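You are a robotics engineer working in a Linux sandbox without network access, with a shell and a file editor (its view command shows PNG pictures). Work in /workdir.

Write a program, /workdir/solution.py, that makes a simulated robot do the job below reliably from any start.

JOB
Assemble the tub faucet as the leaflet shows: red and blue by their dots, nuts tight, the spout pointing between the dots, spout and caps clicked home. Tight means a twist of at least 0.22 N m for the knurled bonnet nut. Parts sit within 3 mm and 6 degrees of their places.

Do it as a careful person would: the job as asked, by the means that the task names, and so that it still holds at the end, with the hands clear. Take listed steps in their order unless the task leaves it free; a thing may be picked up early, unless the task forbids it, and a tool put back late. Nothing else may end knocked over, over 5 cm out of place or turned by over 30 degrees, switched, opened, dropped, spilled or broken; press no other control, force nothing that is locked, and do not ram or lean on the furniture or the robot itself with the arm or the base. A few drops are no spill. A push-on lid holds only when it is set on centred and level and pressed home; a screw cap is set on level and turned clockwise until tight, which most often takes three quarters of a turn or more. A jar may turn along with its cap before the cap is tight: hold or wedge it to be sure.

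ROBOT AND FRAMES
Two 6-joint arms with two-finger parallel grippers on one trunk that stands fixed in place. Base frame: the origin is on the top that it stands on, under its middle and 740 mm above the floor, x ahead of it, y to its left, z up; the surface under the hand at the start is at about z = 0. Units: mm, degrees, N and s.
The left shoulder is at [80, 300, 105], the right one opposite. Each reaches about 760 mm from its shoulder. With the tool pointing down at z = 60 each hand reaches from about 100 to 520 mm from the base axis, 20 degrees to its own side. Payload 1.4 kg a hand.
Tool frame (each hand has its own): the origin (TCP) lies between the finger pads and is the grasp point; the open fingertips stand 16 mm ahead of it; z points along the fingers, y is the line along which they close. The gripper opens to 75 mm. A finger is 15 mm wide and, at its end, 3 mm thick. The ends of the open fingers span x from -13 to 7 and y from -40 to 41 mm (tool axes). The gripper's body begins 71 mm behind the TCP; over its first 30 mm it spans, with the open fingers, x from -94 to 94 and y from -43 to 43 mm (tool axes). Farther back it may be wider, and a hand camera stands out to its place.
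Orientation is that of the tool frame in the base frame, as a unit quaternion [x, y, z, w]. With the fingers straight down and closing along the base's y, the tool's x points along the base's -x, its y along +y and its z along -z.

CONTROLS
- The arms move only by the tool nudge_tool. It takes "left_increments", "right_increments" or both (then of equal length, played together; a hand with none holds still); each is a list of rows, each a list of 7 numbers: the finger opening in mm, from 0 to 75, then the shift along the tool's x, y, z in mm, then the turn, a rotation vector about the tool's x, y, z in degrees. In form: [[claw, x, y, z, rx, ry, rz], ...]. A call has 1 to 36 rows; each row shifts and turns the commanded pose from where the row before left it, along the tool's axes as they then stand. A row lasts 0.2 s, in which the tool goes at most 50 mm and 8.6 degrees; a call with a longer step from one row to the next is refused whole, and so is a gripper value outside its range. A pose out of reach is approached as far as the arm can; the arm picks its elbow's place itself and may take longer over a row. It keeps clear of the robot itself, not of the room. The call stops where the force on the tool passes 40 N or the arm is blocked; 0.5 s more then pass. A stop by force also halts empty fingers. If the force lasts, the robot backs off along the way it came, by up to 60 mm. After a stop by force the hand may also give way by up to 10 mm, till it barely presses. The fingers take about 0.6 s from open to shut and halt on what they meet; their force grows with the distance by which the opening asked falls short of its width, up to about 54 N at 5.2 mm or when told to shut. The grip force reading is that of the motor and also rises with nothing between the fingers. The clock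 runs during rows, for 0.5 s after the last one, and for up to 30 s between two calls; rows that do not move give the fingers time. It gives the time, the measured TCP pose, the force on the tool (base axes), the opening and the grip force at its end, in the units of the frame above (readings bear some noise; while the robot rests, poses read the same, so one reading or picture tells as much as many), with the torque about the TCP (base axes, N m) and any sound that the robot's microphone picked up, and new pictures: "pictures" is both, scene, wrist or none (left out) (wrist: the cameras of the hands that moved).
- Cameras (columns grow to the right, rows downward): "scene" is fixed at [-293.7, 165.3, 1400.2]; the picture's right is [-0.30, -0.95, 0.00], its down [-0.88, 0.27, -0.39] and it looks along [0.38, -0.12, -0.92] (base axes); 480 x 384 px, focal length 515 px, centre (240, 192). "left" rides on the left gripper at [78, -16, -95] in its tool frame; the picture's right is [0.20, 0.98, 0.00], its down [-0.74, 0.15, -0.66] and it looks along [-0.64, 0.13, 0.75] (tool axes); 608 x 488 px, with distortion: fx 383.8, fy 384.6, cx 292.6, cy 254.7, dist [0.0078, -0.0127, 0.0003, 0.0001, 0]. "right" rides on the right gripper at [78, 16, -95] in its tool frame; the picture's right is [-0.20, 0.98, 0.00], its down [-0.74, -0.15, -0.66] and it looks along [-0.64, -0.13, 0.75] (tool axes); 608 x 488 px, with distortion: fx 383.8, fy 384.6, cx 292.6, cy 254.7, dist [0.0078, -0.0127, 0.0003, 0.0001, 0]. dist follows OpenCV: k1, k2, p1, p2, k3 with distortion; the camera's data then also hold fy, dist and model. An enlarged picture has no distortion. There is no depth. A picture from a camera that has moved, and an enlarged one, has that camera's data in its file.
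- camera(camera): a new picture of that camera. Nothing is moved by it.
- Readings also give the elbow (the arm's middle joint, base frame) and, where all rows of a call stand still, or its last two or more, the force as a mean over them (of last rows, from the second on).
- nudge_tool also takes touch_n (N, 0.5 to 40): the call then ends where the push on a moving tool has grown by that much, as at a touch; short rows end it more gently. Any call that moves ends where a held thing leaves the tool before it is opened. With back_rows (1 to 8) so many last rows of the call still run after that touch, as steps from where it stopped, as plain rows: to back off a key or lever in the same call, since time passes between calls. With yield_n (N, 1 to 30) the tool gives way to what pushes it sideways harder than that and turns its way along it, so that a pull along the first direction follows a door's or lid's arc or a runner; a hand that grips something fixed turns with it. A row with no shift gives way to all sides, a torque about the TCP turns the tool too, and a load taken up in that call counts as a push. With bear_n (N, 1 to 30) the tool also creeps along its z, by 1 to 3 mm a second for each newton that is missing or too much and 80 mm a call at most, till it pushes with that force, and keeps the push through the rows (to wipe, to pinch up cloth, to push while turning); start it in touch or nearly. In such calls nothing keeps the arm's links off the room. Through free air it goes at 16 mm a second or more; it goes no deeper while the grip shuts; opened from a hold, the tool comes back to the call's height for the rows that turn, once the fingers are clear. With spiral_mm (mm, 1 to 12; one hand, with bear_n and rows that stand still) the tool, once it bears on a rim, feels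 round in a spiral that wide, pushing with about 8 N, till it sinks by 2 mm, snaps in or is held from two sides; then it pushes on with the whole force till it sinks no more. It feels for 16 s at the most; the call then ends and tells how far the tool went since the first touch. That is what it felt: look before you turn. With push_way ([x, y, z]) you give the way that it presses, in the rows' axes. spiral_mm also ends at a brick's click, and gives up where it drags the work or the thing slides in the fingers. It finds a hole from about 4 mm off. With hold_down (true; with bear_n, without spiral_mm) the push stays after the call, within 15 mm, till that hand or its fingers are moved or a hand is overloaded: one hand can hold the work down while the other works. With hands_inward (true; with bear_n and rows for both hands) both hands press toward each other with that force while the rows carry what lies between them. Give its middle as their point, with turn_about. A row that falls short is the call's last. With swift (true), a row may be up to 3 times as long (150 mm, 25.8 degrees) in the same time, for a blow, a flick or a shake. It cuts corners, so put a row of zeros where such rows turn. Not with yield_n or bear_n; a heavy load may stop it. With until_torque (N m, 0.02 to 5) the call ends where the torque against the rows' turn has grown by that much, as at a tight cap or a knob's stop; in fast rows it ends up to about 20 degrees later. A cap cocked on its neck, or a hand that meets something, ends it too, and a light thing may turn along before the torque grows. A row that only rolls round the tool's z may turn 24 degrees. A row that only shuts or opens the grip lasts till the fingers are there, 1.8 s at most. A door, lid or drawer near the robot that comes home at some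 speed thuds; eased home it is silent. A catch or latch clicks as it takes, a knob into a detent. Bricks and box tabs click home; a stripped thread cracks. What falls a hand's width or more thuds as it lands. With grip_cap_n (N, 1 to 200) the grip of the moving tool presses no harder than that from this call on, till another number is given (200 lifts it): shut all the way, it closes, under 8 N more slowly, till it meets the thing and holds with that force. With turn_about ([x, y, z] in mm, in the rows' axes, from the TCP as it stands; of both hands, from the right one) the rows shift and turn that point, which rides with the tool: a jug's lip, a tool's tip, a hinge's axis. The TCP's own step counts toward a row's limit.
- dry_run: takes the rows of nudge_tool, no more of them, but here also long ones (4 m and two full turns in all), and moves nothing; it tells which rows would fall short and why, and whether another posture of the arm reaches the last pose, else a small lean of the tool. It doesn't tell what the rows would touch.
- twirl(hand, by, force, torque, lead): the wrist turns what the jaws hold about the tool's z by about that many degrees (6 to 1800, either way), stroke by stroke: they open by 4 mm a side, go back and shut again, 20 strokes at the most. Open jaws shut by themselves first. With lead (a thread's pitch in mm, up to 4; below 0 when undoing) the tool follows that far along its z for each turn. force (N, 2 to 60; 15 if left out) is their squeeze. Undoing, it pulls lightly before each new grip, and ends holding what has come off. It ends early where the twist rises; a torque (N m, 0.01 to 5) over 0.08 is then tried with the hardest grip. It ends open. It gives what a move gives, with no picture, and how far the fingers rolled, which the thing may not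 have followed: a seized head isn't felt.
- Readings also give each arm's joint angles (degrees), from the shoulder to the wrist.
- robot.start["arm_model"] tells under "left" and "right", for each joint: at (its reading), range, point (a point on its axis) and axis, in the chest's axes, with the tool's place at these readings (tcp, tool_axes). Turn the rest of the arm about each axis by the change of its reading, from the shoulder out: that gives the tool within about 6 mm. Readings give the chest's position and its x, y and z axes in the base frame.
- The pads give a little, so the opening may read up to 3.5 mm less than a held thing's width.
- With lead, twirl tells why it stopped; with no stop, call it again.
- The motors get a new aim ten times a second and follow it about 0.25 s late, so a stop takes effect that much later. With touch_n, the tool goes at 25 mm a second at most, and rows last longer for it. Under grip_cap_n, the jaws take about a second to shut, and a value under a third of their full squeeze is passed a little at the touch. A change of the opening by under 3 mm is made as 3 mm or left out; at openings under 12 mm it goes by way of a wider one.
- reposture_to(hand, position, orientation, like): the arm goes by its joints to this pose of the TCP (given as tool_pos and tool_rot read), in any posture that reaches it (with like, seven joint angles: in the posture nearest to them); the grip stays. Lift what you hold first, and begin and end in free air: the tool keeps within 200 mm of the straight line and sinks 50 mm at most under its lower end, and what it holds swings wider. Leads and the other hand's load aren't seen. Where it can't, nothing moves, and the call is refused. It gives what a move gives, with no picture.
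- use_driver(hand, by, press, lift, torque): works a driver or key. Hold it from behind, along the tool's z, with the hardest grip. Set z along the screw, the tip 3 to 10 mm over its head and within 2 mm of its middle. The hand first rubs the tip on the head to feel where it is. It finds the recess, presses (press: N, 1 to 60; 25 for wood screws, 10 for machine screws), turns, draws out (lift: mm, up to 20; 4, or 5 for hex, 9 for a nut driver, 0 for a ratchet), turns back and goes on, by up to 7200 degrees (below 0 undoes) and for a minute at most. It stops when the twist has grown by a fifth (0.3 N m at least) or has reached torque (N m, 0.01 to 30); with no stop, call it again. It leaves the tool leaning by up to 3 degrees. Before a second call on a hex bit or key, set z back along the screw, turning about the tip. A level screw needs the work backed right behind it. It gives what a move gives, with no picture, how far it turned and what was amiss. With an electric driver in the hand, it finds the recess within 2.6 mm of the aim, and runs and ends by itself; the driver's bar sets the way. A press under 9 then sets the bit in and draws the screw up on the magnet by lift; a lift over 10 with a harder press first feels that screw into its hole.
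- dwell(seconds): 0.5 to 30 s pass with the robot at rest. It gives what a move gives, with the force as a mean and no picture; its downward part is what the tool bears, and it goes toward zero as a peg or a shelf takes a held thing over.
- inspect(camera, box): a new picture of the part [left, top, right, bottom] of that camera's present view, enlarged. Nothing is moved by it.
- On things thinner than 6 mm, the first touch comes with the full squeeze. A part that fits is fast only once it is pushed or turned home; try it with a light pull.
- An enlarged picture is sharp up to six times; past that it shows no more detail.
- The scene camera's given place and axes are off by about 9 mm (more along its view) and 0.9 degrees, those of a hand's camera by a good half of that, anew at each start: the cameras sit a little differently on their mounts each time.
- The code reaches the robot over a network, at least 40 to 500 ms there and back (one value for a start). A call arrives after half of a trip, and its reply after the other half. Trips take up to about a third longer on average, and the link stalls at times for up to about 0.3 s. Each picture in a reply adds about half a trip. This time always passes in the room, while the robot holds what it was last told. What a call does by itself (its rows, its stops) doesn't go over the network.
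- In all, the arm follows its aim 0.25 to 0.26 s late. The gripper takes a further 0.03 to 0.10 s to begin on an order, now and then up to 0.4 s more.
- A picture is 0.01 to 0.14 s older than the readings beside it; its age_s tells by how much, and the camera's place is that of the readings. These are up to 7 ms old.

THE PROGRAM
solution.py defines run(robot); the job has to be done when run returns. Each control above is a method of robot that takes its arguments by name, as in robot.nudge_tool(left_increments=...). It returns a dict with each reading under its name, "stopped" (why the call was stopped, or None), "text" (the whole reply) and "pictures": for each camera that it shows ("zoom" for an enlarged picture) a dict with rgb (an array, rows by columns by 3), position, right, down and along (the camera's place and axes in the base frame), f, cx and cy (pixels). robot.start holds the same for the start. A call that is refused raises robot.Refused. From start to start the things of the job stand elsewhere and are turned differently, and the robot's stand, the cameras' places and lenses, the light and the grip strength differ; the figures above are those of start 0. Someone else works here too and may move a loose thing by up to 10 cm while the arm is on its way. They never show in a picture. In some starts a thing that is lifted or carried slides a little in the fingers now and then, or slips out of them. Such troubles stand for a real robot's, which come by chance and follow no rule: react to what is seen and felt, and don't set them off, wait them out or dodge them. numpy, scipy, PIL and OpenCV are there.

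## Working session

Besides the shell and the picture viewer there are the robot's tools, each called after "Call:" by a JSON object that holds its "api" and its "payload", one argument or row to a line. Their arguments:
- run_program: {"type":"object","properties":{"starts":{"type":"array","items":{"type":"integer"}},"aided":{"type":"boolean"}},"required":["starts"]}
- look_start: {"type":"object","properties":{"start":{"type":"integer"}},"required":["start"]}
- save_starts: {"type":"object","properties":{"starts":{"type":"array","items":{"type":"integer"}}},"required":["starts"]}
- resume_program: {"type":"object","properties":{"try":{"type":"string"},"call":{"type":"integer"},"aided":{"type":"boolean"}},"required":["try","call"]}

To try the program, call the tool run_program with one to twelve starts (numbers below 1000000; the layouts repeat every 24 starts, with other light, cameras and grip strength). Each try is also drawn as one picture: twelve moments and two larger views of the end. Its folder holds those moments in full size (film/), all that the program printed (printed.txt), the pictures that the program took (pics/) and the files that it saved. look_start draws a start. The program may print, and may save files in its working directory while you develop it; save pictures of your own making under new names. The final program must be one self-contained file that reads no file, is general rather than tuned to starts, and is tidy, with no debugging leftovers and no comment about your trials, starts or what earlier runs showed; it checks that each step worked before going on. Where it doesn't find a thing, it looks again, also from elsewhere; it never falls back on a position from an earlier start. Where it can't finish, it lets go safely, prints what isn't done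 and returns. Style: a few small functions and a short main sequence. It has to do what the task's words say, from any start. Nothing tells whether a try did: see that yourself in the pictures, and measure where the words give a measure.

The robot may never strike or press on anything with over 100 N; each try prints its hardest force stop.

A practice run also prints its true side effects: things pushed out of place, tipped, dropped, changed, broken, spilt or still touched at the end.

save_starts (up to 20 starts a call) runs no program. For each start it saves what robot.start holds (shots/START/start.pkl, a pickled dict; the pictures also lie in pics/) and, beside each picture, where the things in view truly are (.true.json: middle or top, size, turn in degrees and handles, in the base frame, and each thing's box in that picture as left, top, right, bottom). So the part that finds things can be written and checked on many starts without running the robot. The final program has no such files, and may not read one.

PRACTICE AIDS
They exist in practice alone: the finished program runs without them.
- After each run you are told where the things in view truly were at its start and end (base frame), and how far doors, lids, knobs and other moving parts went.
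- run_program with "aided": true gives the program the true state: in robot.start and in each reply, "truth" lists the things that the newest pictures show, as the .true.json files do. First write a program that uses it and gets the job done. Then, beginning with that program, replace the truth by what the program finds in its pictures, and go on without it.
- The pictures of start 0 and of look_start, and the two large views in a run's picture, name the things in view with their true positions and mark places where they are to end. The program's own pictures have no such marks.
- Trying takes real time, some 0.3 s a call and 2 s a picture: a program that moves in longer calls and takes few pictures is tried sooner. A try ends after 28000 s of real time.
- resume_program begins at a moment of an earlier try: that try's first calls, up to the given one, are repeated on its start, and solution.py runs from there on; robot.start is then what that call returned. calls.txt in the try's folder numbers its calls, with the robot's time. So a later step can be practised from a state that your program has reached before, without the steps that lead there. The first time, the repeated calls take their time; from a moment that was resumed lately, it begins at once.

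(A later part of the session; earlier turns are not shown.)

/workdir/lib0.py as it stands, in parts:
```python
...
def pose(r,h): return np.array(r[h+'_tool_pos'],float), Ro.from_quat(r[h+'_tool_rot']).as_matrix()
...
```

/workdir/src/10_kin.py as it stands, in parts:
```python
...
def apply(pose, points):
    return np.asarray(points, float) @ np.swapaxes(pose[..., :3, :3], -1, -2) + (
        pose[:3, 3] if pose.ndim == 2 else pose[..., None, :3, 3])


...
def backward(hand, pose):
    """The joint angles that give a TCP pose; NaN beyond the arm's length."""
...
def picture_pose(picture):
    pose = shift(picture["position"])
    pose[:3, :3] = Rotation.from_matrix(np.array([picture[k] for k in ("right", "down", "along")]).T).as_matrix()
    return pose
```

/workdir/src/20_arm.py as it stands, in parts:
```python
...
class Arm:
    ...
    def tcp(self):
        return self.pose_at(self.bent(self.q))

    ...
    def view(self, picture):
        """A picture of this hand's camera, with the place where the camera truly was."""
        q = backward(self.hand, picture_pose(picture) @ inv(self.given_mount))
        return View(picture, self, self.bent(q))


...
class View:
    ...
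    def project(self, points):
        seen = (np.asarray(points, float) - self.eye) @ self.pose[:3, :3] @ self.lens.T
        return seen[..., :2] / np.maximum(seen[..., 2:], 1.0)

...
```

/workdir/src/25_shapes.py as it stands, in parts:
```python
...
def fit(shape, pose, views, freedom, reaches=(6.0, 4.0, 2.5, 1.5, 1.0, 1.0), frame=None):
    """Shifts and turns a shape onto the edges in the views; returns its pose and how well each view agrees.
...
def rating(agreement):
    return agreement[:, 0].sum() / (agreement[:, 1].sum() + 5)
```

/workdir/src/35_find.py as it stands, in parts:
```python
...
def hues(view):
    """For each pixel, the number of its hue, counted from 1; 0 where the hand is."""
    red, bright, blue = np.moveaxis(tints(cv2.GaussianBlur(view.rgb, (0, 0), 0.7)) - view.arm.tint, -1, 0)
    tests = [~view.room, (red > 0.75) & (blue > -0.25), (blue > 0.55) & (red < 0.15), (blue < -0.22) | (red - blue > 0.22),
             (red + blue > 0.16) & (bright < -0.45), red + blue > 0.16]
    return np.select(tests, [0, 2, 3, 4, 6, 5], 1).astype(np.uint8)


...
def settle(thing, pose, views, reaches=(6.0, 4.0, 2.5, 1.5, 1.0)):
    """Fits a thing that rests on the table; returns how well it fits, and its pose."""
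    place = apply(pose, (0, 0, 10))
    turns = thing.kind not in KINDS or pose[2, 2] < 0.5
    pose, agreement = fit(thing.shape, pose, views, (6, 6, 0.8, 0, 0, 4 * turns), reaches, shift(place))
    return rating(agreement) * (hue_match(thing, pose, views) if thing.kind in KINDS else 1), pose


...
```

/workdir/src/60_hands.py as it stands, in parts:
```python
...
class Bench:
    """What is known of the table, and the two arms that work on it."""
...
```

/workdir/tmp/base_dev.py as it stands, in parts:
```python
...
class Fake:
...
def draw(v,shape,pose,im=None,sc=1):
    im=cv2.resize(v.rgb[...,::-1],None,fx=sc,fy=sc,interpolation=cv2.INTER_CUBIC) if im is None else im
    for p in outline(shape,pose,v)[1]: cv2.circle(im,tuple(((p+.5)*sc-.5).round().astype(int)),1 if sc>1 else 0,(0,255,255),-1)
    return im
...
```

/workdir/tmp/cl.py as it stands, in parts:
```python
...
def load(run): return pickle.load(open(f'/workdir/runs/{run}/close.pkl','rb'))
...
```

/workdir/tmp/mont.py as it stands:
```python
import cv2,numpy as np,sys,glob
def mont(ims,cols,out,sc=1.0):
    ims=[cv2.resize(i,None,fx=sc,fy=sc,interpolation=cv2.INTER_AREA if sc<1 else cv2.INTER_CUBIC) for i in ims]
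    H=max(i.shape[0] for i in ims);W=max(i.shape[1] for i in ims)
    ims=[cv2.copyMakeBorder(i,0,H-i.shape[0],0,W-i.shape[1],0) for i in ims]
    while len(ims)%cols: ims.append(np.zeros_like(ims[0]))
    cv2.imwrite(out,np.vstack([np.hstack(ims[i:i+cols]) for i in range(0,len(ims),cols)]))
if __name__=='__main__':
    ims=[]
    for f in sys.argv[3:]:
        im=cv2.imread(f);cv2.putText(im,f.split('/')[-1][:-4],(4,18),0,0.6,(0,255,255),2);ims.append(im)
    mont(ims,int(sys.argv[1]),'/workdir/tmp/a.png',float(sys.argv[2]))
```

```bash
cd /workdir && for s in 7 2; do echo == $s; grep -v "twist" runs/014_start$s/log.txt | cut -c1-190 | head -130; done
```

```text
== 7
plate [-0.1 -0.6  0.1  0.   0.   0.3] 0.40651241105027397
SAVED found 38 t 114.0 cpu 12
red cartridge
 plan red cartridge left lean -0.0 relay None cost 0.0
  [47] inhand 0.77 [193.9 206.3 101. ] tilt 0.6 tcp in part 53.1 err [-1.1  0.3  1. ] true tilt 1
  [49] inhand 0.75 [312.9 329.6 125.1] tilt 1.0 tcp in part 54.1 err [-0.1 -0.4  0.1] true tilt 1
  sight [301.9 324.4  50.1] moved [ 0.  -0.7] ahead [-0.9 -0.4]
  [55] bear 7 0 [302.3 325.4  59.6] miss [ 0.5  1.  -5.5] F [2.9, 1.1, 4.0] -0.06 w 6.6
  [55] enter True [302.3 325.4  59.6] miss [ 0.5  1.  -6.5] F [2.9, 1.1, 4.0] -0.06 w 6.6
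  [57] bear 8 0 [301.9 325.4  51.1] miss [ 0.   1.  -3.9] F [-1.8, 0.1, 3.1] -0.02 w 6.6
  [58] bear 14 0 [302.5 324.8  49.5] miss [ 0.6  0.4 -0.6] F [2.9, 0.6, 13.8] -0.02 w 6.6
  [59] bear 20 0 [302.8 324.9  48.8] miss [ 1.   0.5 -1.3] F [-3.5, 0.8, 19.0] 0.0 w 6.6
  [60] bear 26 0 [301.9 325.4  48.2] miss [ 0.1  1.  -1.9] F [2.6, -0.1, 24.0] -0.03 w 6.6
  truth after [('cartridge', [302.0, 325.0, 91.0], [50.0, 131.0], 1)] [301.8 325.1  50.1]
SAVED red_cartridge 64 t 175.9 cpu 13
blue cartridge
 plan blue cartridge left lean -8.0 relay None cost 0.2
  [76] inhand 0.70 [412.4 249.3  99.3] tilt 0.2 tcp in part 53.6 err [ 0.4 -1.7  0.3] true tilt 0
  [78] inhand 0.71 [315.8  90.1 124.3] tilt 0.5 tcp in part 53.8 err [ 0.8 -0.9  0.3] true tilt 0
  sight [307.2  95.1  50.1] moved [ 0.3 -0. ] ahead [-0.9  0.5]
  [84] bear 7 0 [307.7  95.5  58.6] miss [ 0.4  0.4 -6.5] F [2.9, -2.7, 3.6] -0.07 w 6.6
  [84] enter True [307.7  95.5  58.6] miss [ 0.4  0.4 -7.5] F [2.9, -2.7, 3.6] -0.07 w 6.6
  [86] bear 8 0 [307.5  95.5  49.6] miss [ 0.3  0.4 -6.3] F [-1.4, 1.1, 4.3] 0.0 w 6.6
  [87] bear 14 0 [306.4  94.6  49.5] miss [-0.9 -0.5 -0.6] F [3.3, -1.9, 13.2] -0.07 w 6.6
  [88] bear 20 0 [307.5  95.2  48.5] miss [ 0.3  0.1 -1.6] F [-1.7, 0.0, 17.4] 0.0 w 6.6
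  [89] bear 26 0 [306.4  95.6  48.5] miss [-0.9  0.5 -1.6] F [1.9, -1.7, 20.7] -0.03 w 6.6
  truth after [('cartridge', [306.0, 96.0, 91.0], [50.0, 131.0], 0)] [307.   95.1  50.1]
SAVED blue_cartridge 93 t 234.7 cpu 15
red nut
 plan red nut left lean -8.0 relay None cost 0.2
  [100] inhand 0.62 [167.    7.2  59.9] tilt 0.1 tcp in part 20.8 err [ 1.  -1.8 -1.1] true tilt 0
  [102] inhand 0.67 [321.9 334.5 161.3] tilt 0.8 tcp in part 20.7 err [-0.1 -0.5 -0.7] true tilt 1
  sight [300.8 324.1  62.1] moved [-1.  -0.9] ahead [-0.9 -0.4]
  [111] enter True [301.3 324.2 109.2] miss [ 0.5  0.  -4.8] F [-0.3, -0.5, 0.2] 0.04 w 38.1
  [113] bear 5 0 [302.1 324.9  61.7] miss [ 1.3  0.8 -0.4] F [1.6, 2.2, 3.3] -0.02 w 37.8
  truth after [('cartridge', [301.0, 325.0, 91.0], [50.0, 132.0], 1), ('nut', [302.0, 325.0, 73.0], [62.0, 84.0], 0)] [301.8 325.1  62.1]
SAVED red_nut 117 t 286.4 cpu 16
 stroke left lean -0.0 span 168.0
  [183] tight? [312.4 324.8  79.7]  F [4.8, 0.7, 0.8] 0.33 w 37.5
  [186] bear 0 0.36 [313.6 325.6  79.1] miss [0.3 0.7 0.4] F [0.4, 0.8, -0.2] 0.32 w 36.6
     turned -0.1 lead [-0.2  0.2 -0.1 -0.2 -0.3  1.5] ([302.0, 325.0, 69.0], [58.0, 80.0], 0, 75.0) ([304.0, 210.0, 43.0], [0.0, 86.0], 0, -89.0)
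  [188] bear 0 0.45999999999999996 [314.  325.1  79. ] miss [ 0.3 -0.5 -0.1] F [1.6, 0.6, 0.2] 0.29 w 36.3
     turned 0.2 lead [ 0.1 -0.3 -0.1  0.2  0.5  2. ] ([302.0, 325.0, 69.0], [58.0, 80.0], 0, 75.0) ([304.0, 210.0, 43.0], [0.0, 86.0], 0, -89.0)
  [190] bear 0 0.56 [313.9 325.3  79. ] miss [-0.1  0.2  0.1] F [1.5, -1.0, -0.8] 0.28 w 36.3
     turned -0.1 lead [-0.4  0.1 -0.2 -0.2 -0.3  2.7] ([302.0, 325.0, 69.0], [58.0, 80.0], 0, 75.0) ([304.0, 210.0, 43.0], [0.0, 86.0], 0, -89.0)
  [192] bear 0 0.66 [314.1 325.1  78.9] miss [ 0.2 -0.2 -0.2] F [1.5, -1.5, 0.2] 0.3 w 36.3
     turned 0.2 lead [ 0.  -0.3 -0.1  0.2  0.5  3.1] ([302.0, 325.0, 69.0], [58.0, 80.0], 0, 74.0) ([304.0, 210.0, 43.0], [0.0, 86.0], 0, -89.0)
  [194] bear 0 0.66 [314.  325.2  79.1] miss [-0.1  0.2  0.2] F [2.1, -1.7, 2.4] 0.34 w 36.3
     turned 0.0 lead [-0.4  0.1 -0.1 -0.2 -0.3  3.1] ([302.0, 325.0, 69.0], [58.0, 80.0], 0, 74.0) ([304.0, 210.0, 43.0], [0.0, 86.0], 0, -89.0)
   ! 196 nudge_tool ['stopped in row 6 (left hand): the held thing left the tool; the commanded pose is now the measured one']
Traceback (most recent call last):
  File "solution.py", line 1359, in run
    try: steps(b)
         ~~~~~^^^
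  File "solution.py", line 1346, in steps
    if th.kind=='nut': tighten(b,th);save(b,'tight_'+th.colour)
                       ~~~~~~~^^^^^^
  File "solution.py", line 1245, in tighten
    EXPERIMENT(arm, middle)
    ~~~~~~~~~~^^^^^^^^^^^^^
  File "solution.py", line 1330, in EXPERIMENT
    T=a.tcp();bear(a,T@shift(mid)@inv(T)@inv(T@shift(mid)@inv(T))@T,mid,0,M+0.16);look(a);log('     turned',step_between(T,a.tcp())[5].round(1),'lead',a.aim-a.q,near_truth(rb,'nut',a.tcp()[:
              ~~~~^^^^^^^^^^^^^^^^^^^^^^^^^^^^^^^^^^^^^^^^^^^^^^^^^^^^^^^^^^^^^^^
  File "solution.py", line 1305, in w
    r=f(*a,**k);g(r,*a,**k);return r
  File "solution.py", line 969, in bear
    ease(arm, q + torque / STIFFNESS + drag(arm, q, np.clip((q - arm.q) / 0.2, -1, 1)), 6)
    ~~~~^^^^^^^^^^^^^^^^^^^^^^^^^^^^^^^^^^^^^^^^^^^^^^^^^^^^^^^^^^^^^^^^^^^^^^^^^^^^^^^^^^
  File "solution.py", line 926, in ease
    play({arm: list(np.linspace(arm.aim, aim, rows + 1)[1:]) + [aim]})
    ~~~~^^^^^^^^^^^^^^^^^^^^^^^^^^^^^^^^^^^^^^^^^^^^^^^^^^^^^^^^^^^^^^
  File "solution.py", line 235, in play
    raise Stopped("a move was " + str(reply["stopped"]))
<run_path>.Stopped: a move was stopped in row 6 (left hand): the held thing left the tool; the commanded pose is now the measured one

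== 2
plate [-1.8  1.  -0.5  0.   0.   0.5] 0.36894625169689094
SAVED found 38 t 104.2 cpu 12
red cartridge
 plan red cartridge left lean -8.0 relay None cost 1.7
   ! 42 nudge_tool ["left hand out of reach, approached as far as the arm can: row 7 (row 7: the arm would meet the robot's body; short by 5.0 mm and 0.0 degrees)"]
   ! 43 nudge_tool ["left hand out of reach, approached as far as the arm can: row 1 (row 1: the arm would meet the robot's body; short by 8.0 mm and 0.0 degrees)"]
   ! 44 nudge_tool ["left hand out of reach, approached as far as the arm can: row 1 (row 1: the arm would meet the robot's body; short by 8.0 mm and 0.0 degrees)"]
   ! 45 nudge_tool ["left hand out of reach, approached as far as the arm can: row 1 (row 1: the arm would meet the robot's body; short by 8.0 mm and 0.0 degrees)"]
   ! 46 nudge_tool ["left hand out of reach, approached as far as the arm can: row 1 (row 1: the arm would meet the robot's body; short by 8.0 mm and 0.0 degrees)"]
   ! 47 nudge_tool ["left hand out of reach, approached as far as the arm can: row 1 (row 1: the arm would meet the robot's body; short by 8.0 mm and 0.0 degrees)"]
   ! 48 nudge_tool ["left hand out of reach, approached as far as the arm can: row 1 (row 1: the arm would meet the robot's body; short by 8.0 mm and 0.0 degrees)"]
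   ! 50 nudge_tool ['left hand out of reach, approached as far as the arm can: row 3 (row 3: joint 4 at its end (1 is at the shoulder); short by 27.0 mm and 0.0 degrees)']
  [51] inhand 0.73 [111.5 467.6 127.3] tilt 0.4 tcp in part 78.8 err [ 2.5  0.6 -0.7] true tilt 0
   ! 52 nudge_tool ['left hand out of reach, approached as far as the arm can: row 2 (row 2: joint 4 at its end (1 is at the shoulder); short by 13.0 mm and 0.0 degrees)']
  [54] inhand 0.63 [309.5 304.7 124.2] tilt 2.4 tcp in part 79.2 err [1.5 2.7 0.2] true tilt 2
  sight [310.6 304.8  49.5] moved [0.6 1.1] ahead [-1.  -0.2]
  [60] bear 7 0 [310.4 302.8  59.5] miss [-0.2 -2.  -5. ] F [2.7, -1.0, 3.2] 0.08 w 7.0
  [60] enter True [310.4 302.8  59.5] miss [-0.2 -2.  -6. ] F [2.7, -1.0, 3.2] 0.08 w 7.0
  [62] bear 8 0 [310.6 303.4  53. ] miss [ 0.  -1.4 -2.7] F [-2.1, -0.4, 4.3] -0.03 w 7.0
  [63] bear 14 0 [310.5 303.5  49.4] miss [-0.1 -1.3 -1.6] F [2.0, 0.0, 12.2] -0.02 w 7.0
  [64] bear 20 0 [310.4 303.2  49.4] miss [-0.2 -1.6 -0.1] F [-0.1, -0.7, 14.3] -0.04 w 7.0
  [65] bear 26 0 [310.3 302.7  49. ] miss [-0.3 -2.1 -0.5] F [-0.2, -0.7, 21.0] -0.03 w 7.0
  truth after [('cartridge', [309.0, 303.0, 91.0], [50.0, 131.0], 0)] [310.  303.7  49.5]
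SAVED red_cartridge 69 t 151.8 cpu 13
blue cartridge
 plan blue cartridge left lean -8.0 relay None cost 0.2
  [77] inhand 0.71 [446.4 376.5  98.6] tilt 1.4 tcp in part 53.3 err [3.4 3.5 0.6] true tilt 0
  [79] inhand 0.67 [310.8  68.3 124.8] tilt 0.9 tcp in part 53.3 err [ 3.8  0.3 -0.2] true tilt 1
  sight [305.5  73.8  49.5] moved [1.3 0. ] ahead [-0.8  0.6]
  [84] bear 7 0 [304.5  73.5  58. ] miss [-1.  -0.3 -6.5] F [2.7, -2.5, 3.3] 0.02 w 7.0
  [84] enter True [304.5  73.5  58. ] miss [-1.  -0.3 -7.5] F [2.7, -2.5, 3.3] 0.02 w 7.0
  [86] bear 8 0 [305.4  73.7  50.6] miss [-0.1 -0.1 -5.5] F [-2.3, 0.9, 3.7] 0.01 w 7.0
  [87] bear 14 0 [305.   74.2  49.6] miss [-0.5  0.3  0. ] F [2.1, -2.4, 12.0] 0.05 w 7.0
  [88] bear 20 0 [305.   74.2  49.6] miss [-0.6  0.4  0.1] F [-0.4, 0.7, 14.1] 0.02 w 7.0
  [89] bear 26 0 [304.6  73.6  49.2] miss [-1.  -0.2 -0.3] F [-1.8, 1.7, 23.2] 0.03 w 7.0
  truth after [('cartridge', [303.0, 73.0, 91.0], [50.0, 131.0], 1)] [304.2  73.8  49.5]
SAVED blue_cartridge 93 t 194.5 cpu 14
red nut
 plan red nut left lean -16.0 relay None cost 0.6
  [103] inhand 0.70 [244.4 -72.4  60.2] tilt 0.6 tcp in part 20.9 err [ 4.4  0.6 -0.8] true tilt 0
  [105] inhand 0.73 [324.  305.6 163.4] tilt 0.9 tcp in part 21.1 err [ 2.   1.6 -0.6] true tilt 0
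  sight [310.5 303.6  61.5] moved [ 0.5 -0.2] ahead [-1.  -0.2]
  [109] enter True [310.2 303.4 108.7] miss [-0.3 -0.2 -4.8] F [0.4, 1.0, 1.0] -0.02 w 38.6
  [111] bear 5 0 [310.3 303.8  61.5] miss [-0.2  0.2 -0.1] F [-3.6, 0.0, 2.5] -0.08 w 38.6
  truth after [('cartridge', [308.0, 302.0, 91.0], [50.0, 131.0], 1), ('nut', [309.0, 302.0, 73.0], [62.0, 84.0], 0)] [310.  303.7  61.5]
SAVED red_nut 115 t 236.6 cpu 16
 stroke left lean -0.0 span 168.0
  [180] tight? [310.2 304.6  77. ]  F [-3.0, 0.2, -4.8] 0.49 w 38.2
  [183] bear 0 0.36 [310.8 304.6  76.5] miss [0.3 0.8 0.1] F [1.7, 1.3, -2.1] 0.22 w 37.4
     turned -0.1 lead [-0.4 -0.  -0.1 -0.1 -0.3  1.8] ([309.0, 302.0, 69.0], [58.0, 80.0], 0, -61.0) ([306.0, 187.0, 43.0], [0.0, 86.0], 0, -91.0)
  [185] bear 0 0.45999999999999996 [310.7 303.9  76.4] miss [-0.  -0.7 -0.1] F [2.6, -2.1, -2.3] 0.14 w 37.4
     turned 0.2 lead [ 0.1 -0.2 -0.2  0.1  0.1  2. ] ([309.0, 302.0, 69.0], [58.0, 80.0], 0, -61.0) ([306.0, 187.0, 43.0], [0.0, 86.0], 0, -91.0)
  [187] bear 0 0.56 [310.8 304.7  76.6] miss [0.  0.8 0.1] F [1.9, 0.8, -0.2] 0.35 w 37.4
     turned 0.0 lead [-0.5  0.  -0.1 -0.1 -0.3  2.5] ([309.0, 302.0, 69.0], [58.0, 80.0], 0, -61.0) ([306.0, 187.0, 43.0], [0.0, 86.0], 0, -91.0)
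  [189] bear 0 0.66 [310.7 304.2  76.4] miss [-0.1 -0.6 -0.2] F [2.3, -1.6, -0.5] 0.23 w 37.4
     turned 0.2 lead [-0.  -0.2 -0.2  0.1 -0.1  3. ] ([309.0, 302.0, 69.0], [58.0, 80.0], 0, -61.0) ([306.0, 187.0, 43.0], [0.0, 86.0], 0, -91.0)
  [191] bear 0 0.66 [310.5 304.6  76.6] miss [-0.2  0.5  0.2] F [3.4, -0.7, 1.1] 0.29 w 37.4
     turned 0.2 lead [-0.3  0.  -0.1 -0.1 -0.1  3. ] ([309.0, 302.0, 69.0], [58.0, 80.0], 0, -62.0) ([306.0, 187.0, 43.0], [0.0, 86.0], 0, -91.0)
  [193] bear 0 0.76 [310.6 303.7  76.4] miss [ 0.2 -1.  -0.2] F [2.4, -1.5, 0.5] 0.3 w 37.4
     turned 0.5 lead [ 0.1 -0.2 -0.2  0.2 -0.1  3.6] ([309.0, 302.0, 69.0], [58.0, 80.0], 0, -62.0) ([306.0, 187.0, 43.0], [0.0, 86.0], 0, -91.0)
SAVED tight_red 197 t 408.1 cpu 17
blue nut
 plan blue nut right lean -24.0 relay None cost 1.5
  [205] inhand 0.75 [ 432.5 -160.2   57.6] tilt 1.1 tcp in part 20.2 err [ 1.5  0.8 -1.4] true tilt 1
  [207] inhand 0.77 [309.7  77.5 157.8] tilt 1.0 tcp in part 20.2 err [ 1.7  2.5 -1.2] true tilt 1
  sight [303.6  74.4  61.5] moved [-0.5  0.6] ahead [-0.5 -0.8]
  [212] enter True [303.4  74.8 106.8] miss [-0.2  0.4 -6.8] F [-1.0, -1.5, 0.1] -0.07 w 37.8
  [214] bear 5 0 [303.3  74.3  59.9] miss [-0.3 -0.1 -1.6] F [-1.5, -3.2, 4.0] -0.08 w 37.8
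  truth after [('cartridge', [302.0, 72.0, 91.0], [50.0, 131.0], 1), ('nut', [303.0, 72.0, 73.0], [62.0, 84.0], 0)] [304.2  73.8  61.5]
SAVED blue_nut 218 t 450.7 cpu 18
 stroke left lean -0.0 span 168.0
  [283] tight? [302.6  73.3  78.1]  F [-1.6, 3.1, 0.2] 0.32 w 38.6
  [286] bear 0 0.36 [303.3  73.9  78. ] miss [0.5 0.7 0.2] F [2.0, 0.9, 0.4] 0.13 w 38.2
     turned 0.0 lead [-0.2 -0.1 -0.1 -0.2 -0.1  1.7] ([303.0, 72.0, 69.0], [58.0, 80.0], 0, -48.0) ([306.0, 187.0, 43.0], [0.0, 86.0], 0, -92.0)
  [288] bear 0 0.45999999999999996 [303.   73.3  77.8] miss [-0.3 -0.6 -0.2] F [1.0, -1.1, 0.6] 0.09 w 38.2
     turned 0.1 lead [ 0.  -0.1 -0.2  0.3 -0.1  2.1] ([303.0, 72.0, 69.0], [58.0, 80.0], 0, -48.0) ([306.0, 187.0, 43.0], [0.0, 86.0], 0, -92.0)
  [290] bear 0 0.56 [303.4  74.1  78. ] miss [0.4 0.8 0.2] F [0.6, -0.7, 2.0] 0.27 w 38.2
     turned -0.0 lead [-0.4 -0.1 -0.1 -0.4 -0.1  2.5] ([303.0, 72.0, 69.0], [58.0, 80.0], 0, -48.0) ([306.0, 187.0, 43.0], [0.0, 86.0], 0, -92.0)
  [292] bear 0 0.66 [302.8  73.3  77.8] miss [-0.5 -0.8 -0.2] F [1.6, -1.5, 2.4] 0.22 w 37.8
     turned 0.5 lead [ 0.1 -0.  -0.3  0.5 -0.1  2.9] ([303.0, 72.0, 69.0], [58.0, 80.0], 0, -48.0) ([306.0, 187.0, 43.0], [0.0, 86.0], 0, -92.0)
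  [294] bear 0 0.66 [303.2  74.1  77.9] miss [0.4 0.9 0.1] F [3.3, 0.0, 3.8] 0.4 w 37.8
     turned 0.1 lead [-0.6 -0.1 -0.1 -0.3 -0.2  3. ] ([303.0, 72.0, 69.0], [58.0, 80.0], 0, -48.0) ([306.0, 187.0, 43.0], [0.0, 86.0], 0, -92.0)
  [296] bear 0 0.76 [303.1  73.4  77.8] miss [-0.1 -0.8 -0.1] F [1.9, -2.9, 3.7] 0.33 w 38.2
     turned 0.5 lead [ 0.1 -0.1 -0.2  0.5  0.1  3.5] ([303.0, 72.0, 69.0], [58.0, 80.0], 0, -49.0) ([306.0, 187.0, 43.0], [0.0, 86.0], 0, -92.0)
SAVED tight_blue 300 t 627.5 cpu 20
red cover
 plan red cover right lean -8.0 relay [230. -80.] cost 7.8
  [313] inhand 0.51 [ 453.6 -237.9   67.5] tilt 0.6 tcp in part 33.3 err [-1.4  0.1  0.5] true tilt 0
  [315] inhand 0.54 [229.2 -79.1  72. ] tilt 0.7 tcp in part 33.3 err [-0.8 -0.1  2. ] true tilt 0
  truth after [('cover', [229.0, -82.0, 21.0], [0.0, 41.0], 0)] [230. -80.   0.]
 plan red cover left lean -16.0 relay None cost 0.6
  [333] inhand 0.54 [225.3 -80.7  70.9] tilt 0.6 tcp in part 30.7 err [0.3 1.3 0.9] true tilt 1
  [335] inhand 0.58 [326.4 307.3 171.7] tilt 1.2 tcp in part 29.9 err [-1.6  0.3  1.7] true tilt 1
  sight [310.4 303.5  45.5] moved [ 0.4 -0.3] ahead [-1.  -0.3]
  [340] enter True [306.1 303.7  85.4] miss [-4.3  0.3 -7.2] F [-1.4, -0.9, 0.3] 0.02 w 49.9
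  [342] bear 6 0 [305.7 301.7  47.7] miss [-4.7 -1.7  1.9] F [-1.2, -0.3, 8.0] 0.02 w 49.9
  truth after [('cartridge', [309.0, 302.0, 90.0], [50.0, 131.0], 0), ('cover', [308.0, 301.0, 67.0], [46.0, 87.0], 0), ('nut', [309.0, 302.0, 69.0], [58.0, 80.0], 0)] [310.  303.7  45.5]
SAVED red_cover 346 t 722.8 cpu 24
blue cover
 plan blue cover left lean 20.0 relay None cost 2.4
  [358] inhand 0.40 [ 41.4 -99.9  70.7] tilt 1.3 tcp in part 26.6 err [0.4 2.1 2.7] true tilt 0
  [360] inhand 0.60 [297.7 109.6 171.4] tilt 0.7 tcp in part 26.3 err [0.7 0.6 2.4] true tilt 1
  sight [303.7  74.2  45.5] moved [-0.5  0.4] ahead [ 0.1 -1. ]
   ! 364 nudge_tool ['stops so far: 1, the hardest at 44 N', 'stopped in row 4 (left hand): the force on the tool passed its limit at 44 N (the readings are from after the stop); the command
TROUBLE a move was stopped in row 4 (left hand): the force on the tool passed its limit at 44 N (the readings are from after the stop); the commanded pose is now the measured one
Traceback (most recent call last):
  File "solution.py", line 1359, in run
    try: steps(b)
         ~~~~~^^^
  File "solution.py", line 1340, in steps
    try: put_on(b,th);break
         ~~~~~~^^^^^^
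  File "solution.py", line 1200, in put_on
    if enter(arm, tried, top - low - depth):
       ~~~~~^^^^^^^^^^^^^^^^^^^^^^^^^^^^^^^
  File "solution.py", line 1305, in w
    r=f(*a,**k);g(r,*a,**k);return r
  File "solution.py", line 1174, in enter
    trim(arm, poses[1], mouth, 1.5)
    ~~~~^^^^^^^^^^^^^^^^^^^^^^^^^^^
  File "solution.py", line 960, in trim
    if not creep(arm, pose, point, height):
           ~~~~~^^^^^^^^^^^^^^^^^^^^^^^^^^
  File "solution.py", line 954, in creep
    ease(arm, np.where(SUBSETS[best], arm.q + steps[best] + np.where(ready[best], lead, 0.88 * wanted[best]), arm.aim))
    ~~~~^^^^^^^^^^^^^^^^^^^^^^^^^^^^^^^^^^^^^^^^^^^^^^^^^^^^^^^^^^^^^^^^^^^^^^^^^^^^^^^^^^^^^^^^^^^^^^^^^^^^^^^^^^^^^^^
  File "solution.py", line 926, in ease
    play({arm: list(np.linspace(arm.aim, aim, rows + 1)[1:]) + [aim]})
    ~~~~^^^^^^^^^^^^^^^^^^^^^^^^^^^^^^^^^^^^^^^^^^^^^^^^^^^^^^^^^^^^^^
  File "solution.py", line 235, in play
```

```bash
cd /workdir && echo == 9; grep -v "twist\|turned\|bear 0\|bear [0-9][0-9]" runs/014_start9/log.txt | cut -c1-190 | grep -v "^    \|^  File" | tail -22; echo == 12;  sed -n '/tight_blue/,$p' runs/014_start12/log.txt | cut -c1-190 | grep -v "^    \|^  File" | head -70; grep -B12 "tight?" runs/014_start12/log.txt | cut -c1-120
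```

```text
== 9
  [73] inhand 0.70 [229.3 435.2 101. ] tilt 0.3 tcp in part 52.1 err [-0.7  0.2  1. ] true tilt 0
  [75] inhand 0.68 [178.4 107.3 126.5] tilt 0.8 tcp in part 52.1 err [ 0.4 -0.7  1.5] true tilt 0
  sight [168.7 114.6  50.6] moved [ 0.7 -0.3] ahead [-0.6  0.8]
  [83] enter True [168.1 114.6  62.1] miss [-0.6 -0.  -4.5] F [-0.4, 0.5, 3.3] -0.05 w 6.7
  [85] bear 8 0 [169.1 114.7  53. ] miss [ 0.4  0.1 -2.1] F [-0.8, -0.4, 6.6] 0.03 w 6.4
  truth after [('cartridge', [168.0, 115.0, 91.0], [50.0, 131.0], 0)] [168.  114.9  50.6]
SAVED blue_cartridge 92 t 202.8 cpu 14
red nut
 plan red nut left lean -16.0 relay None cost 0.6
  [99] inhand 0.68 [229.6 -56.2  59.5] tilt 0.6 tcp in part 19.8 err [ 2.6 -0.2  1.5] true tilt 1
  [101] inhand 0.68 [419.3 103.2 159.7] tilt 0.6 tcp in part 19.7 err [2.3 1.2 0.7] true tilt 0
  sight [399.1 105.8  62.6] moved [1.3 1.4] ahead [-1.   0.3]
  [109] bear 7 0 [396.2 110.6 100. ] miss [ -2.8   4.8 -13.6] F [2.4, -0.8, 0.9] -0.04 w 38.3
  [109] enter True [396.2 110.6 100. ] miss [ -2.8   4.8 -14.6] F [2.4, -0.8, 0.9] -0.04 w 38.3
  [111] bear 5 0 [398.9 108.2  66. ] miss [-0.2  2.4  1.4] F [0.0, -0.4, 8.5] 0.01 w 38.3
  truth after [('cartridge', [397.0, 103.0, 91.0], [50.0, 132.0], 3), ('nut', [398.0, 105.0, 73.0], [62.0, 84.0], 0)] [397.7 104.5  62.6]
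SAVED red_nut 115 t 242.8 cpu 15
 stroke left lean -0.0 span 168.0
   ! 184 nudge_tool ['stopped in row 1 (left hand): the held thing left the tool; the commanded pose is now the measured one']
Traceback (most recent call last):
<run_path>.Stopped: a move was stopped in row 1 (left hand): the held thing left the tool; the commanded pose is now the measured one

== 12
SAVED tight_blue 309 t 644.2 cpu 19
red cover
 plan red cover left lean -16.0 relay None cost 0.7
  [319] inhand 0.65 [436.  144.   72.1] tilt 0.4 tcp in part 27.4 err [-1.   0.   3.1] true tilt 1
  [321] inhand 0.64 [345.  341.  169.9] tilt 0.8 tcp in part 27.2 err [-2.  -1.   2.9] true tilt 1
  sight [327.1 332.8  46.8] moved [ 0.7 -0.4] ahead [-0.9 -0.4]
  [330] enter True [324.2 332.6  87.7] miss [-2.9 -0.2 -6.1] F [-1.6, 0.6, 0.1] 0.03 w 49.6
  [332] bear 6 0 [323.9 331.1  48.2] miss [-3.2 -1.7  1.3] F [0.5, -2.5, 13.3] 0.1 w 49.6
  truth after [('cartridge', [326.0, 333.0, 90.0], [50.0, 131.0], 0), ('cover', [326.0, 332.0, 67.0], [46.0, 87.0], 0), ('nut', [326.0, 333.0, 69.0], [58.0, 80.0], 0)] [326.4 333.2  46.8]
SAVED red_cover 336 t 692.1 cpu 21
blue cover
 plan blue cover right lean -32.0 relay None cost 2.6
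  [347] inhand 0.55 [ 547.2 -103.9   68.1] tilt 0.5 tcp in part 30.1 err [-0.8  0.1  1.1] true tilt 1
  [349] inhand 0.74 [316.6 106.4 167.8] tilt 1.3 tcp in part 30.0 err [-1.4 -0.6  1.8] true tilt 1
  sight [314.5 105.1  46.8] moved [0.3 1.5] ahead [-0.6 -0.8]
  [359] bear 7 0 [315.8 105.8  96.4] miss [1.3 0.8 3.6] F [1.3, 1.9, 8.5] -0.02 w 49.8
  [359] enter False [315.8 105.8  96.4] miss [1.3 0.8 2.6] F [1.3, 1.9, 8.5] -0.02 w 49.8
  [361] inhand 0.72 [314.3 104.  123.1] tilt 0.1 tcp in part 30.0 err [-1.7 -1.   1.1] true tilt 0
  [370] enter True [313.3 102.2  89.1] miss [ 0.2 -0.8 -4.7] F [-3.0, -2.9, 0.1] -0.01 w 49.8
  [372] bear 6 0 [313.2 102.   47.5] miss [ 0.1 -1.   0.7] F [1.9, 1.9, 8.2] 0.03 w 49.8
  truth after [('cartridge', [314.0, 103.0, 91.0], [50.0, 131.0], 0), ('cover', [314.0, 104.0, 67.0], [46.0, 87.0], 0)] [314.2 103.5  46.8]
SAVED blue_cover 376 t 763.1 cpu 22
red knob
 plan red knob left lean -8.0 relay None cost 0.4
  [389] inhand 0.47 [135.5  91.6  69.4] tilt 1.2 tcp in part 23.3 err [0.5 1.6 2.4] true tilt 0
  [391] inhand 0.43 [351.1 336.1 168.2] tilt 0.4 tcp in part 23.0 err [-0.9 -0.9  3.2] true tilt 1
  sight [327.2 332.7  87.8] moved [ 0.9 -0.5] ahead [-1.  -0.2]
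  [397] bear 7 0 [326.4 332.4 129. ] miss [-0.8 -0.4 -1.8] F [2.4, 0.9, 5.9] -0.05 w 43.8
  [397] enter False [326.4 332.4 129. ] miss [-0.8 -0.4 -2.8] F [2.4, 0.9, 5.9] -0.05 w 43.8
  [399] inhand 0.45 [326.6 331.9 147.4] tilt 0.6 tcp in part 23.0 err [-0.4 -1.1  3.4] true tilt 3
  [409] bear 7 0 [326.1 331.7 129.7] miss [ 1.3 -0.5 -1.1] F [2.5, -0.1, 8.7] -0.02 w 43.8
  [409] enter False [326.1 331.7 129.7] miss [ 1.3 -0.5 -2.1] F [2.5, -0.1, 8.7] -0.02 w 43.8
  [411] inhand 0.47 [326.3 331.4 148. ] tilt 0.8 tcp in part 23.0 err [-0.7 -1.6  3. ] true tilt 3
  [421] bear 7 0 [327.4 331.5 129.9] miss [-2.3 -1.7 -0.9] F [2.2, 1.1, 7.3] -0.02 w 43.8
  [421] enter False [327.4 331.5 129.9] miss [-2.3 -1.7 -1.9] F [2.2, 1.1, 7.3] -0.02 w 43.8
  [423] inhand 0.43 [327.1 331.8 148. ] tilt 1.4 tcp in part 23.1 err [-0.9 -1.2  3. ] true tilt 4
  [433] bear 7 0 [326.9 331.3 130. ] miss [-0.8  1.  -0.8] F [2.8, 0.4, 6.7] -0.03 w 43.8
  [433] enter False [326.9 331.3 130. ] miss [-0.8  1.  -1.8] F [2.8, 0.4, 6.7] -0.03 w 43.8
  [435] inhand 0.44 [326.7 331.1 148.4] tilt 1.4 tcp in part 23.1 err [-1.3 -0.9  3.4] true tilt 4
  [445] bear 7 0 [328.2 335.8 133.7] miss [1.5 0.6 2.9] F [1.8, 0.5, 9.0] -0.03 w 43.8
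  [445] enter False [328.2 335.8 133.7] miss [1.5 0.6 1.9] F [1.8, 0.5, 9.0] -0.03 w 43.8
  [447] inhand 0.46 [328.4 334.8 157.5] tilt 1.0 tcp in part 23.1 err [-0.6 -1.2  2.5] true tilt 2
  [455] bear 7 0 [322.  331.7 133.8] miss [-0.3 -0.   3. ] F [2.3, -0.1, 10.6] -0.01 w 43.8
  [455] enter False [322.  331.7 133.8] miss [-0.3 -0.   2. ] F [2.3, -0.1, 10.6] -0.01 w 43.8
  [457] inhand 0.50 [322.  331.1 156.5] tilt 0.8 tcp in part 23.0 err [-1.  -0.9  2.5] true tilt 2
  [462] bear 7 0 [332.4 334.1 133.8] miss [0.2 0.3 3. ] F [2.6, 0.8, 8.4] -0.02 w 43.8
  [462] enter False [332.4 334.1 133.8] miss [0.2 0.3 2. ] F [2.6, 0.8, 8.4] -0.02 w 43.8
  [464] inhand 0.50 [332.3 333.3 157.1] tilt 0.9 tcp in part 22.8 err [-0.7 -0.7  3.1] true tilt 1
  [474] bear 7 0 [326.  331.4 128.9] miss [ 1.1  2.3 -1.9] F [2.8, -0.2, 7.2] 0.04 w 43.8
  [474] enter False [326.  331.4 128.9] miss [ 1.1  2.3 -2.9] F [2.8, -0.2, 7.2] 0.04 w 43.8
  [476] inhand 0.49 [326.  331.2 147. ] tilt 1.0 tcp in part 23.0 err [-1.  -0.8  3. ] true tilt 3
  [485] bear 7 0 [329.7 336.6 133.7] miss [0.1 0.3 2.9] F [2.5, 0.9, 10.5] 0.03 w 43.8
  [485] enter False [329.7 336.6 133.7] miss [0.1 0.3 1.9] F [2.5, 0.9, 10.5] 0.03 w 43.8
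  [487] inhand 0.47 [329.8 335.4 156. ] tilt 0.6 tcp in part 23.0 err [-0.2 -0.6  3. ] true tilt 2
  [493] bear 7 0 [323.8 334.8 133.8] miss [ 0.1 -0.2  3. ] F [2.1, 0.1, 9.4] 0.03 w 43.8
  [493] enter False [323.8 334.8 133.8] miss [ 0.1 -0.2  2. ] F [2.1, 0.1, 9.4] 0.03 w 43.8
  [495] inhand 0.48 [324.4 335.  156.6] tilt 0.3 tcp in part 23.0 err [-0.6 -1.   2.6] true tilt 2
  [505] bear 7 0 [331.  330.9 133.6] miss [0.2 0.4 2.8] F [2.1, -0.2, 10.3] 0.0 w 43.8
  [505] enter False [331.  330.9 133.6] miss [0.2 0.4 1.8] F [2.1, -0.2, 10.3] 0.0 w 43.8
  [507] inhand 0.51 [332.  330.1 157.1] tilt 1.1 tcp in part 22.9 err [-1.  -0.9  3.1] true tilt 2
TROUBLE the red knob does not go onto its peg
Traceback (most recent call last):
<run_path>.Trouble: the red knob does not go onto its peg

    twist 0.06 lead6 1.2
    twist 0.08 lead6 1.6
    twist 0.09 lead6 1.2
    twist 0.05 lead6 1.1
    twist 0.08 lead6 1.2
    twist 0.05 lead6 1.3
    twist 0.06 lead6 1.0
    twist 0.09 lead6 1.2
    twist 0.04 lead6 1.7
    twist 0.1 lead6 1.6
    twist 0.05 lead6 0.7
   ! 183 nudge_tool ['stopped in row 1 (left hand): the held thing left the tool; the commanded pose is now the measured
  [183] tight? [350.5 334.3  79.8]  F [2.4, -0.4, -0.4] 0.03 w 8.6
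--
    twist 0.06 lead6 1.2
    twist 0.07 lead6 1.2
    twist 0.04 lead6 1.2
    twist 0.05 lead6 0.9
    twist 0.05 lead6 1.2
    twist 0.04 lead6 1.5
    twist 0.06 lead6 1.1
    twist 0.08 lead6 1.2
    twist 0.1 lead6 1.3
    twist 0.11 lead6 1.5
    twist 0.04 lead6 0.8
   ! 292 nudge_tool ['stopped in row 1 (left hand): the held thing left the tool; the commanded pose is now the measured
  [292] tight? [331.6  88.   78.9]  F [1.3, -1.2, -0.7] 0.04 w 11.0
```

```bash
cd /workdir && sed -n '1,/tight_blue/p' runs/014_start12/log.txt | grep "inhand\|plan\|enter\|bear 8\|bear 5\|plate" | cut -c1-150; for s in 2 7 9 12; do awk '/stroke/{n=0} /twist/{n++} /tight\?|left the tool/{printf "%d chunks (x42 deg) ", n}' runs/014_start$s/log.txt; echo; done; grep -n "" runs/014_start12/calls.txt | sed -n '385,400p'; ls runs/014_start12/pics/*.png | tail -22 | xargs -n1 basename | tr '\n' ' '
```

```text
plate [-0.4  0.3  0.8  0.   0.  -0. ] 0.46523244672673997
 plan red cartridge left lean -8.0 relay None cost 0.2
  [47] inhand 0.71 [419.1 284.5  99.4] tilt 0.1 tcp in part 51.2 err [2.1 0.5 1.4] true tilt 0
  [49] inhand 0.72 [334.4 333.1 126. ] tilt 0.2 tcp in part 51.2 err [1.4 0.1 1. ] true tilt 0
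  [54] enter True [328.  333.   60.3] miss [ 0.2  0.3 -6.5] F [2.0, -0.2, 3.8] 0.04 w 6.4
  [56] bear 8 0 [328.2 332.6  52.7] miss [ 0.4 -0.  -4.7] F [-1.4, 0.3, 2.8] 0.02 w 6.4
 plan blue cartridge left lean -8.0 relay None cost 0.3
  [70] inhand 0.64 [459.5 402.9  97.6] tilt 0.4 tcp in part 52.6 err [1.5 1.9 0.6] true tilt 0
  [72] inhand 0.65 [321.3 101.6 124.5] tilt 0.5 tcp in part 53.0 err [ 1.3 -0.4  1.5] true tilt 0
  [82] enter True [315.1 103.3  60.1] miss [ 0.2  0.3 -6.7] F [2.1, -1.2, 4.8] 0.04 w 6.6
  [84] bear 8 0 [315.6 103.4  52.9] miss [ 0.8  0.4 -4.9] F [-1.6, 1.3, 4.2] 0.06 w 6.6
 plan red nut left lean -8.0 relay None cost 0.2
  [103] inhand 0.68 [279.3 -92.2  55.6] tilt 0.7 tcp in part 20.4 err [ 1.3 -0.2 -0.4] true tilt 0
  [105] inhand 0.69 [346.1 340.3 161. ] tilt 1.0 tcp in part 20.4 err [1.1 0.3 0. ] true tilt 1
  [109] enter True [325.8 332.3 108.9] miss [-1.5 -0.1 -5.9] F [-0.3, -0.6, 1.3] 0.0 w 38.8
  [111] bear 5 0 [327.6 333.   62.5] miss [ 0.3  0.6 -0.3] F [-0.1, 0.3, 2.2] 0.01 w 38.8
 plan blue nut left lean -16.0 relay None cost 0.6
  [212] inhand 0.68 [358.5 -69.5  56.2] tilt 0.4 tcp in part 21.2 err [2.5 0.5 0.2] true tilt 0
  [214] inhand 0.66 [329.8  99.3 160.2] tilt 0.2 tcp in part 21.3 err [1.8 0.3 0.2] true tilt 0
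  [219] enter True [313.3 105.6 108.2] miss [-1.1  0.6 -6.7] F [-0.3, 0.5, 0.6] 0.03 w 38.4
  [221] bear 5 0 [316.4 104.8  63.1] miss [ 2.  -0.2  0.3] F [2.8, -3.1, 5.2] 0.01 w 37.8
26 chunks (x42 deg) 26 chunks (x42 deg) 
27 chunks (x42 deg) 27 chunks (x42 deg) 27 chunks (x42 deg) 
28 chunks (x42 deg) 28 chunks (x42 deg) 
27 chunks (x42 deg) 27 chunks (x42 deg) 27 chunks (x42 deg) 27 chunks (x42 deg) 
385:385 786.8 s nudge_tool
386:386 788.2 s nudge_tool
387:387 790.1 s nudge_tool
388:388 792.7 s nudge_tool
389:389 792.8 s camera
390:390 798.4 s nudge_tool
391:391 798.4 s camera
392:392 800.8 s nudge_tool
393:393 802.2 s nudge_tool
394:394 803.6 s nudge_tool
395:395 805.0 s nudge_tool
396:396 806.4 s nudge_tool
397:397 808.4 s nudge_tool
398:398 810.0 s nudge_tool
399:399 810.0 s camera
400:400 811.8 s nudge_tool
363_left.png 366_left.png 381_left.png 386_right.png 393_right.png 395_right.png 407_right.png 423_right.png 427_left.png 437_left.png 439_left.png 447_left.png 460_left.png 472_left.png 484_left.png 497_left.png 507_left.png 514_left.png 527_left.png 538_left.png 546_left.png 558_left.png 
```

```bash
cd /workdir
ls runs/014_start12/pics | tail -4; cat runs/014_start12/pics/437_left.json | head -c 700; cat >> tmp/base_dev.py <<'E'
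def run_views(run,pkl='found'):
    rb=Fake(pickle.load(open('/workdir/shots/0/start.pkl','rb')));b=Bench(rb)
    n,b.calibration.guess,A,T,b.fixed,H=pickle.load(open(f'/workdir/runs/{run}/{pkl}.pkl','rb'))
    for o,d in zip(b.arms+b.things,A+T): vars(o).update(d)
    def get(f,width=60.):
        f=f if '/' in f else f'/workdir/runs/{run}/pics/{f}'
        p=json.load(open(f+'.json'));p['rgb']=cv2.imread(f+'.png')[...,::-1];a=b.arms['right' in f.split('/')[-1]]
        a.aim=backward(a.hand,picture_pose(p)@inv(a.given_mount));a.width=width;v=a.view(p);v.hues=hues(v);v.name=f.split('/')[-1];return v
    return b,get,[f[:-4] for f in sorted(glob.glob(f'/workdir/runs/{run}/pics/*t.png'))]
def crop(v,c,r=80,sc=4,shape=None,pose=None):
    im=cv2.resize(v.rgb[...,::-1],None,fx=sc,fy=sc,interpolation=cv2.INTER_CUBIC)
    if shape is not None: im=draw(v,shape,pose,im,sc)
    x,y=(v.project(c)*sc).astype(int);im=cv2.copyMakeBorder(im,*[r*sc]*4,0);return im[y:y+2*r*sc,x:x+2*r*sc]
E
cat > tmp/prof.py <<'E'
exec(open('/workdir/tmp/base_dev.py').read())
out=[]
for run in ('014_start12','014_start2','014_start7','014_start9'):
    b,get,F=run_views(run)
    for f in F[32:]:
        v=get(f,70.)
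        for th in b.things[:11]:
            if th.pose is None: continue
            c=th.pose[:3,3]
            if norm(v.tcp[:2,3]-c[:2])<25 and 55<v.tcp[2,3]<130:
                r,p=settle(th,th.pose,[v])
                if r>0.25:
                    res=[]
                    for sr in np.arange(-1,1.6,0.25):
                        S=th.shape.copy();rad=norm(S[:,:2],axis=1,keepdims=True);S[:,:2]*=1+sr/th.radius
                        q,ag=fit(S,p,[v],(3,3,0,0,0,0),(2,1,.7,.5));res.append(rating(ag))
                    print(run,v.name,th.kind,round(r,2),np.array(res))
                    if th.kind in('cover','knob'): out.append(crop(v,apply(p,(0,0,20)),70,4,th.shape,p))
mont(out[:6],3,'/workdir/tmp/a.png')
E
python3 tmp/prof.py
```

```text
546_left.json
546_left.png
558_left.json
558_left.png
{"position": [83.1, 163.2, 162.6], "right": [0.765, 0.6421, -0.0497], "down": [0.4605, -0.4913, 0.7393], "along": [0.4503, -0.5885, -0.6715], "f": 383.8, "cx": 292.6, "cy": 254.7, "fy": 384.6, "dist": [0.0078, -0.0127, 0.0003, 0.0001, 0], "model": "radial", "age_s": 0.04}014_start12 053_left cartridge 0.62 [0.35 0.38 0.45 0.52 0.56 0.53 0.42 0.31 0.23 0.18 0.14]
014_start12 084_left cartridge 0.51 [0.32 0.39 0.45 0.52 0.59 0.53 0.37 0.26 0.19 0.15 0.12]
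014_start12 117_left nut 0.62 [0.18 0.28 0.4  0.57 0.58 0.41 0.25 0.22 0.27 0.24 0.18]
014_start12 238_left nut 0.61 [0.15 0.21 0.31 0.48 0.58 0.42 0.26 0.23 0.25 0.25 0.21]
014_start12 355_left cover 0.3 [0.11 0.13 0.17 0.22 0.28 0.36 0.45 0.41 0.25 0.16 0.12]
014_start12 386_right cover 0.33 [0.11 0.13 0.15 0.21 0.29 0.37 0.47 0.43 0.29 0.2  0.14]
014_start12 427_left knob 0.39 [0.18 0.19 0.2  0.23 0.33 0.37 0.31 0.22 0.16 0.16 0.15]
014_start2 054_left cartridge 0.5 [0.4  0.45 0.45 0.44 0.47 0.45 0.35 0.26 0.19 0.15 0.12]
014_start2 089_left cartridge 0.45 [0.35 0.39 0.43 0.47 0.51 0.49 0.37 0.29 0.23 0.18 0.14]
014_start2 117_left nut 0.58 [0.19 0.25 0.37 0.53 0.54 0.37 0.22 0.18 0.28 0.21 0.14]
014_start2 235_right nut 0.48 [0.22 0.3  0.4  0.52 0.44 0.25 0.15 0.21 0.23 0.21 0.15]
014_start2 346_right cover 0.36 [0.14 0.19 0.26 0.33 0.41 0.42 0.26 0.15 0.12 0.11 0.11]
014_start7 057_left cartridge 0.62 [0.3  0.38 0.47 0.53 0.57 0.52 0.39 0.28 0.22 0.17 0.14]
014_start7 088_left cartridge 0.44 [0.35 0.42 0.49 0.53 0.53 0.46 0.31 0.21 0.16 0.13 0.11]
014_start7 121_left nut 0.54 [0.23 0.32 0.43 0.52 0.48 0.32 0.19 0.18 0.26 0.18 0.13]
014_start9 055_left cartridge 0.62 [0.32 0.39 0.48 0.54 0.59 0.53 0.41 0.31 0.23 0.19 0.16]
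014_start9 088_left cartridge 0.47 [0.28 0.33 0.39 0.46 0.54 0.54 0.45 0.35 0.29 0.22 0.16]
014_start9 118_left nut 0.64 [0.16 0.24 0.35 0.51 0.59 0.44 0.28 0.19 0.28 0.26 0.19]
```

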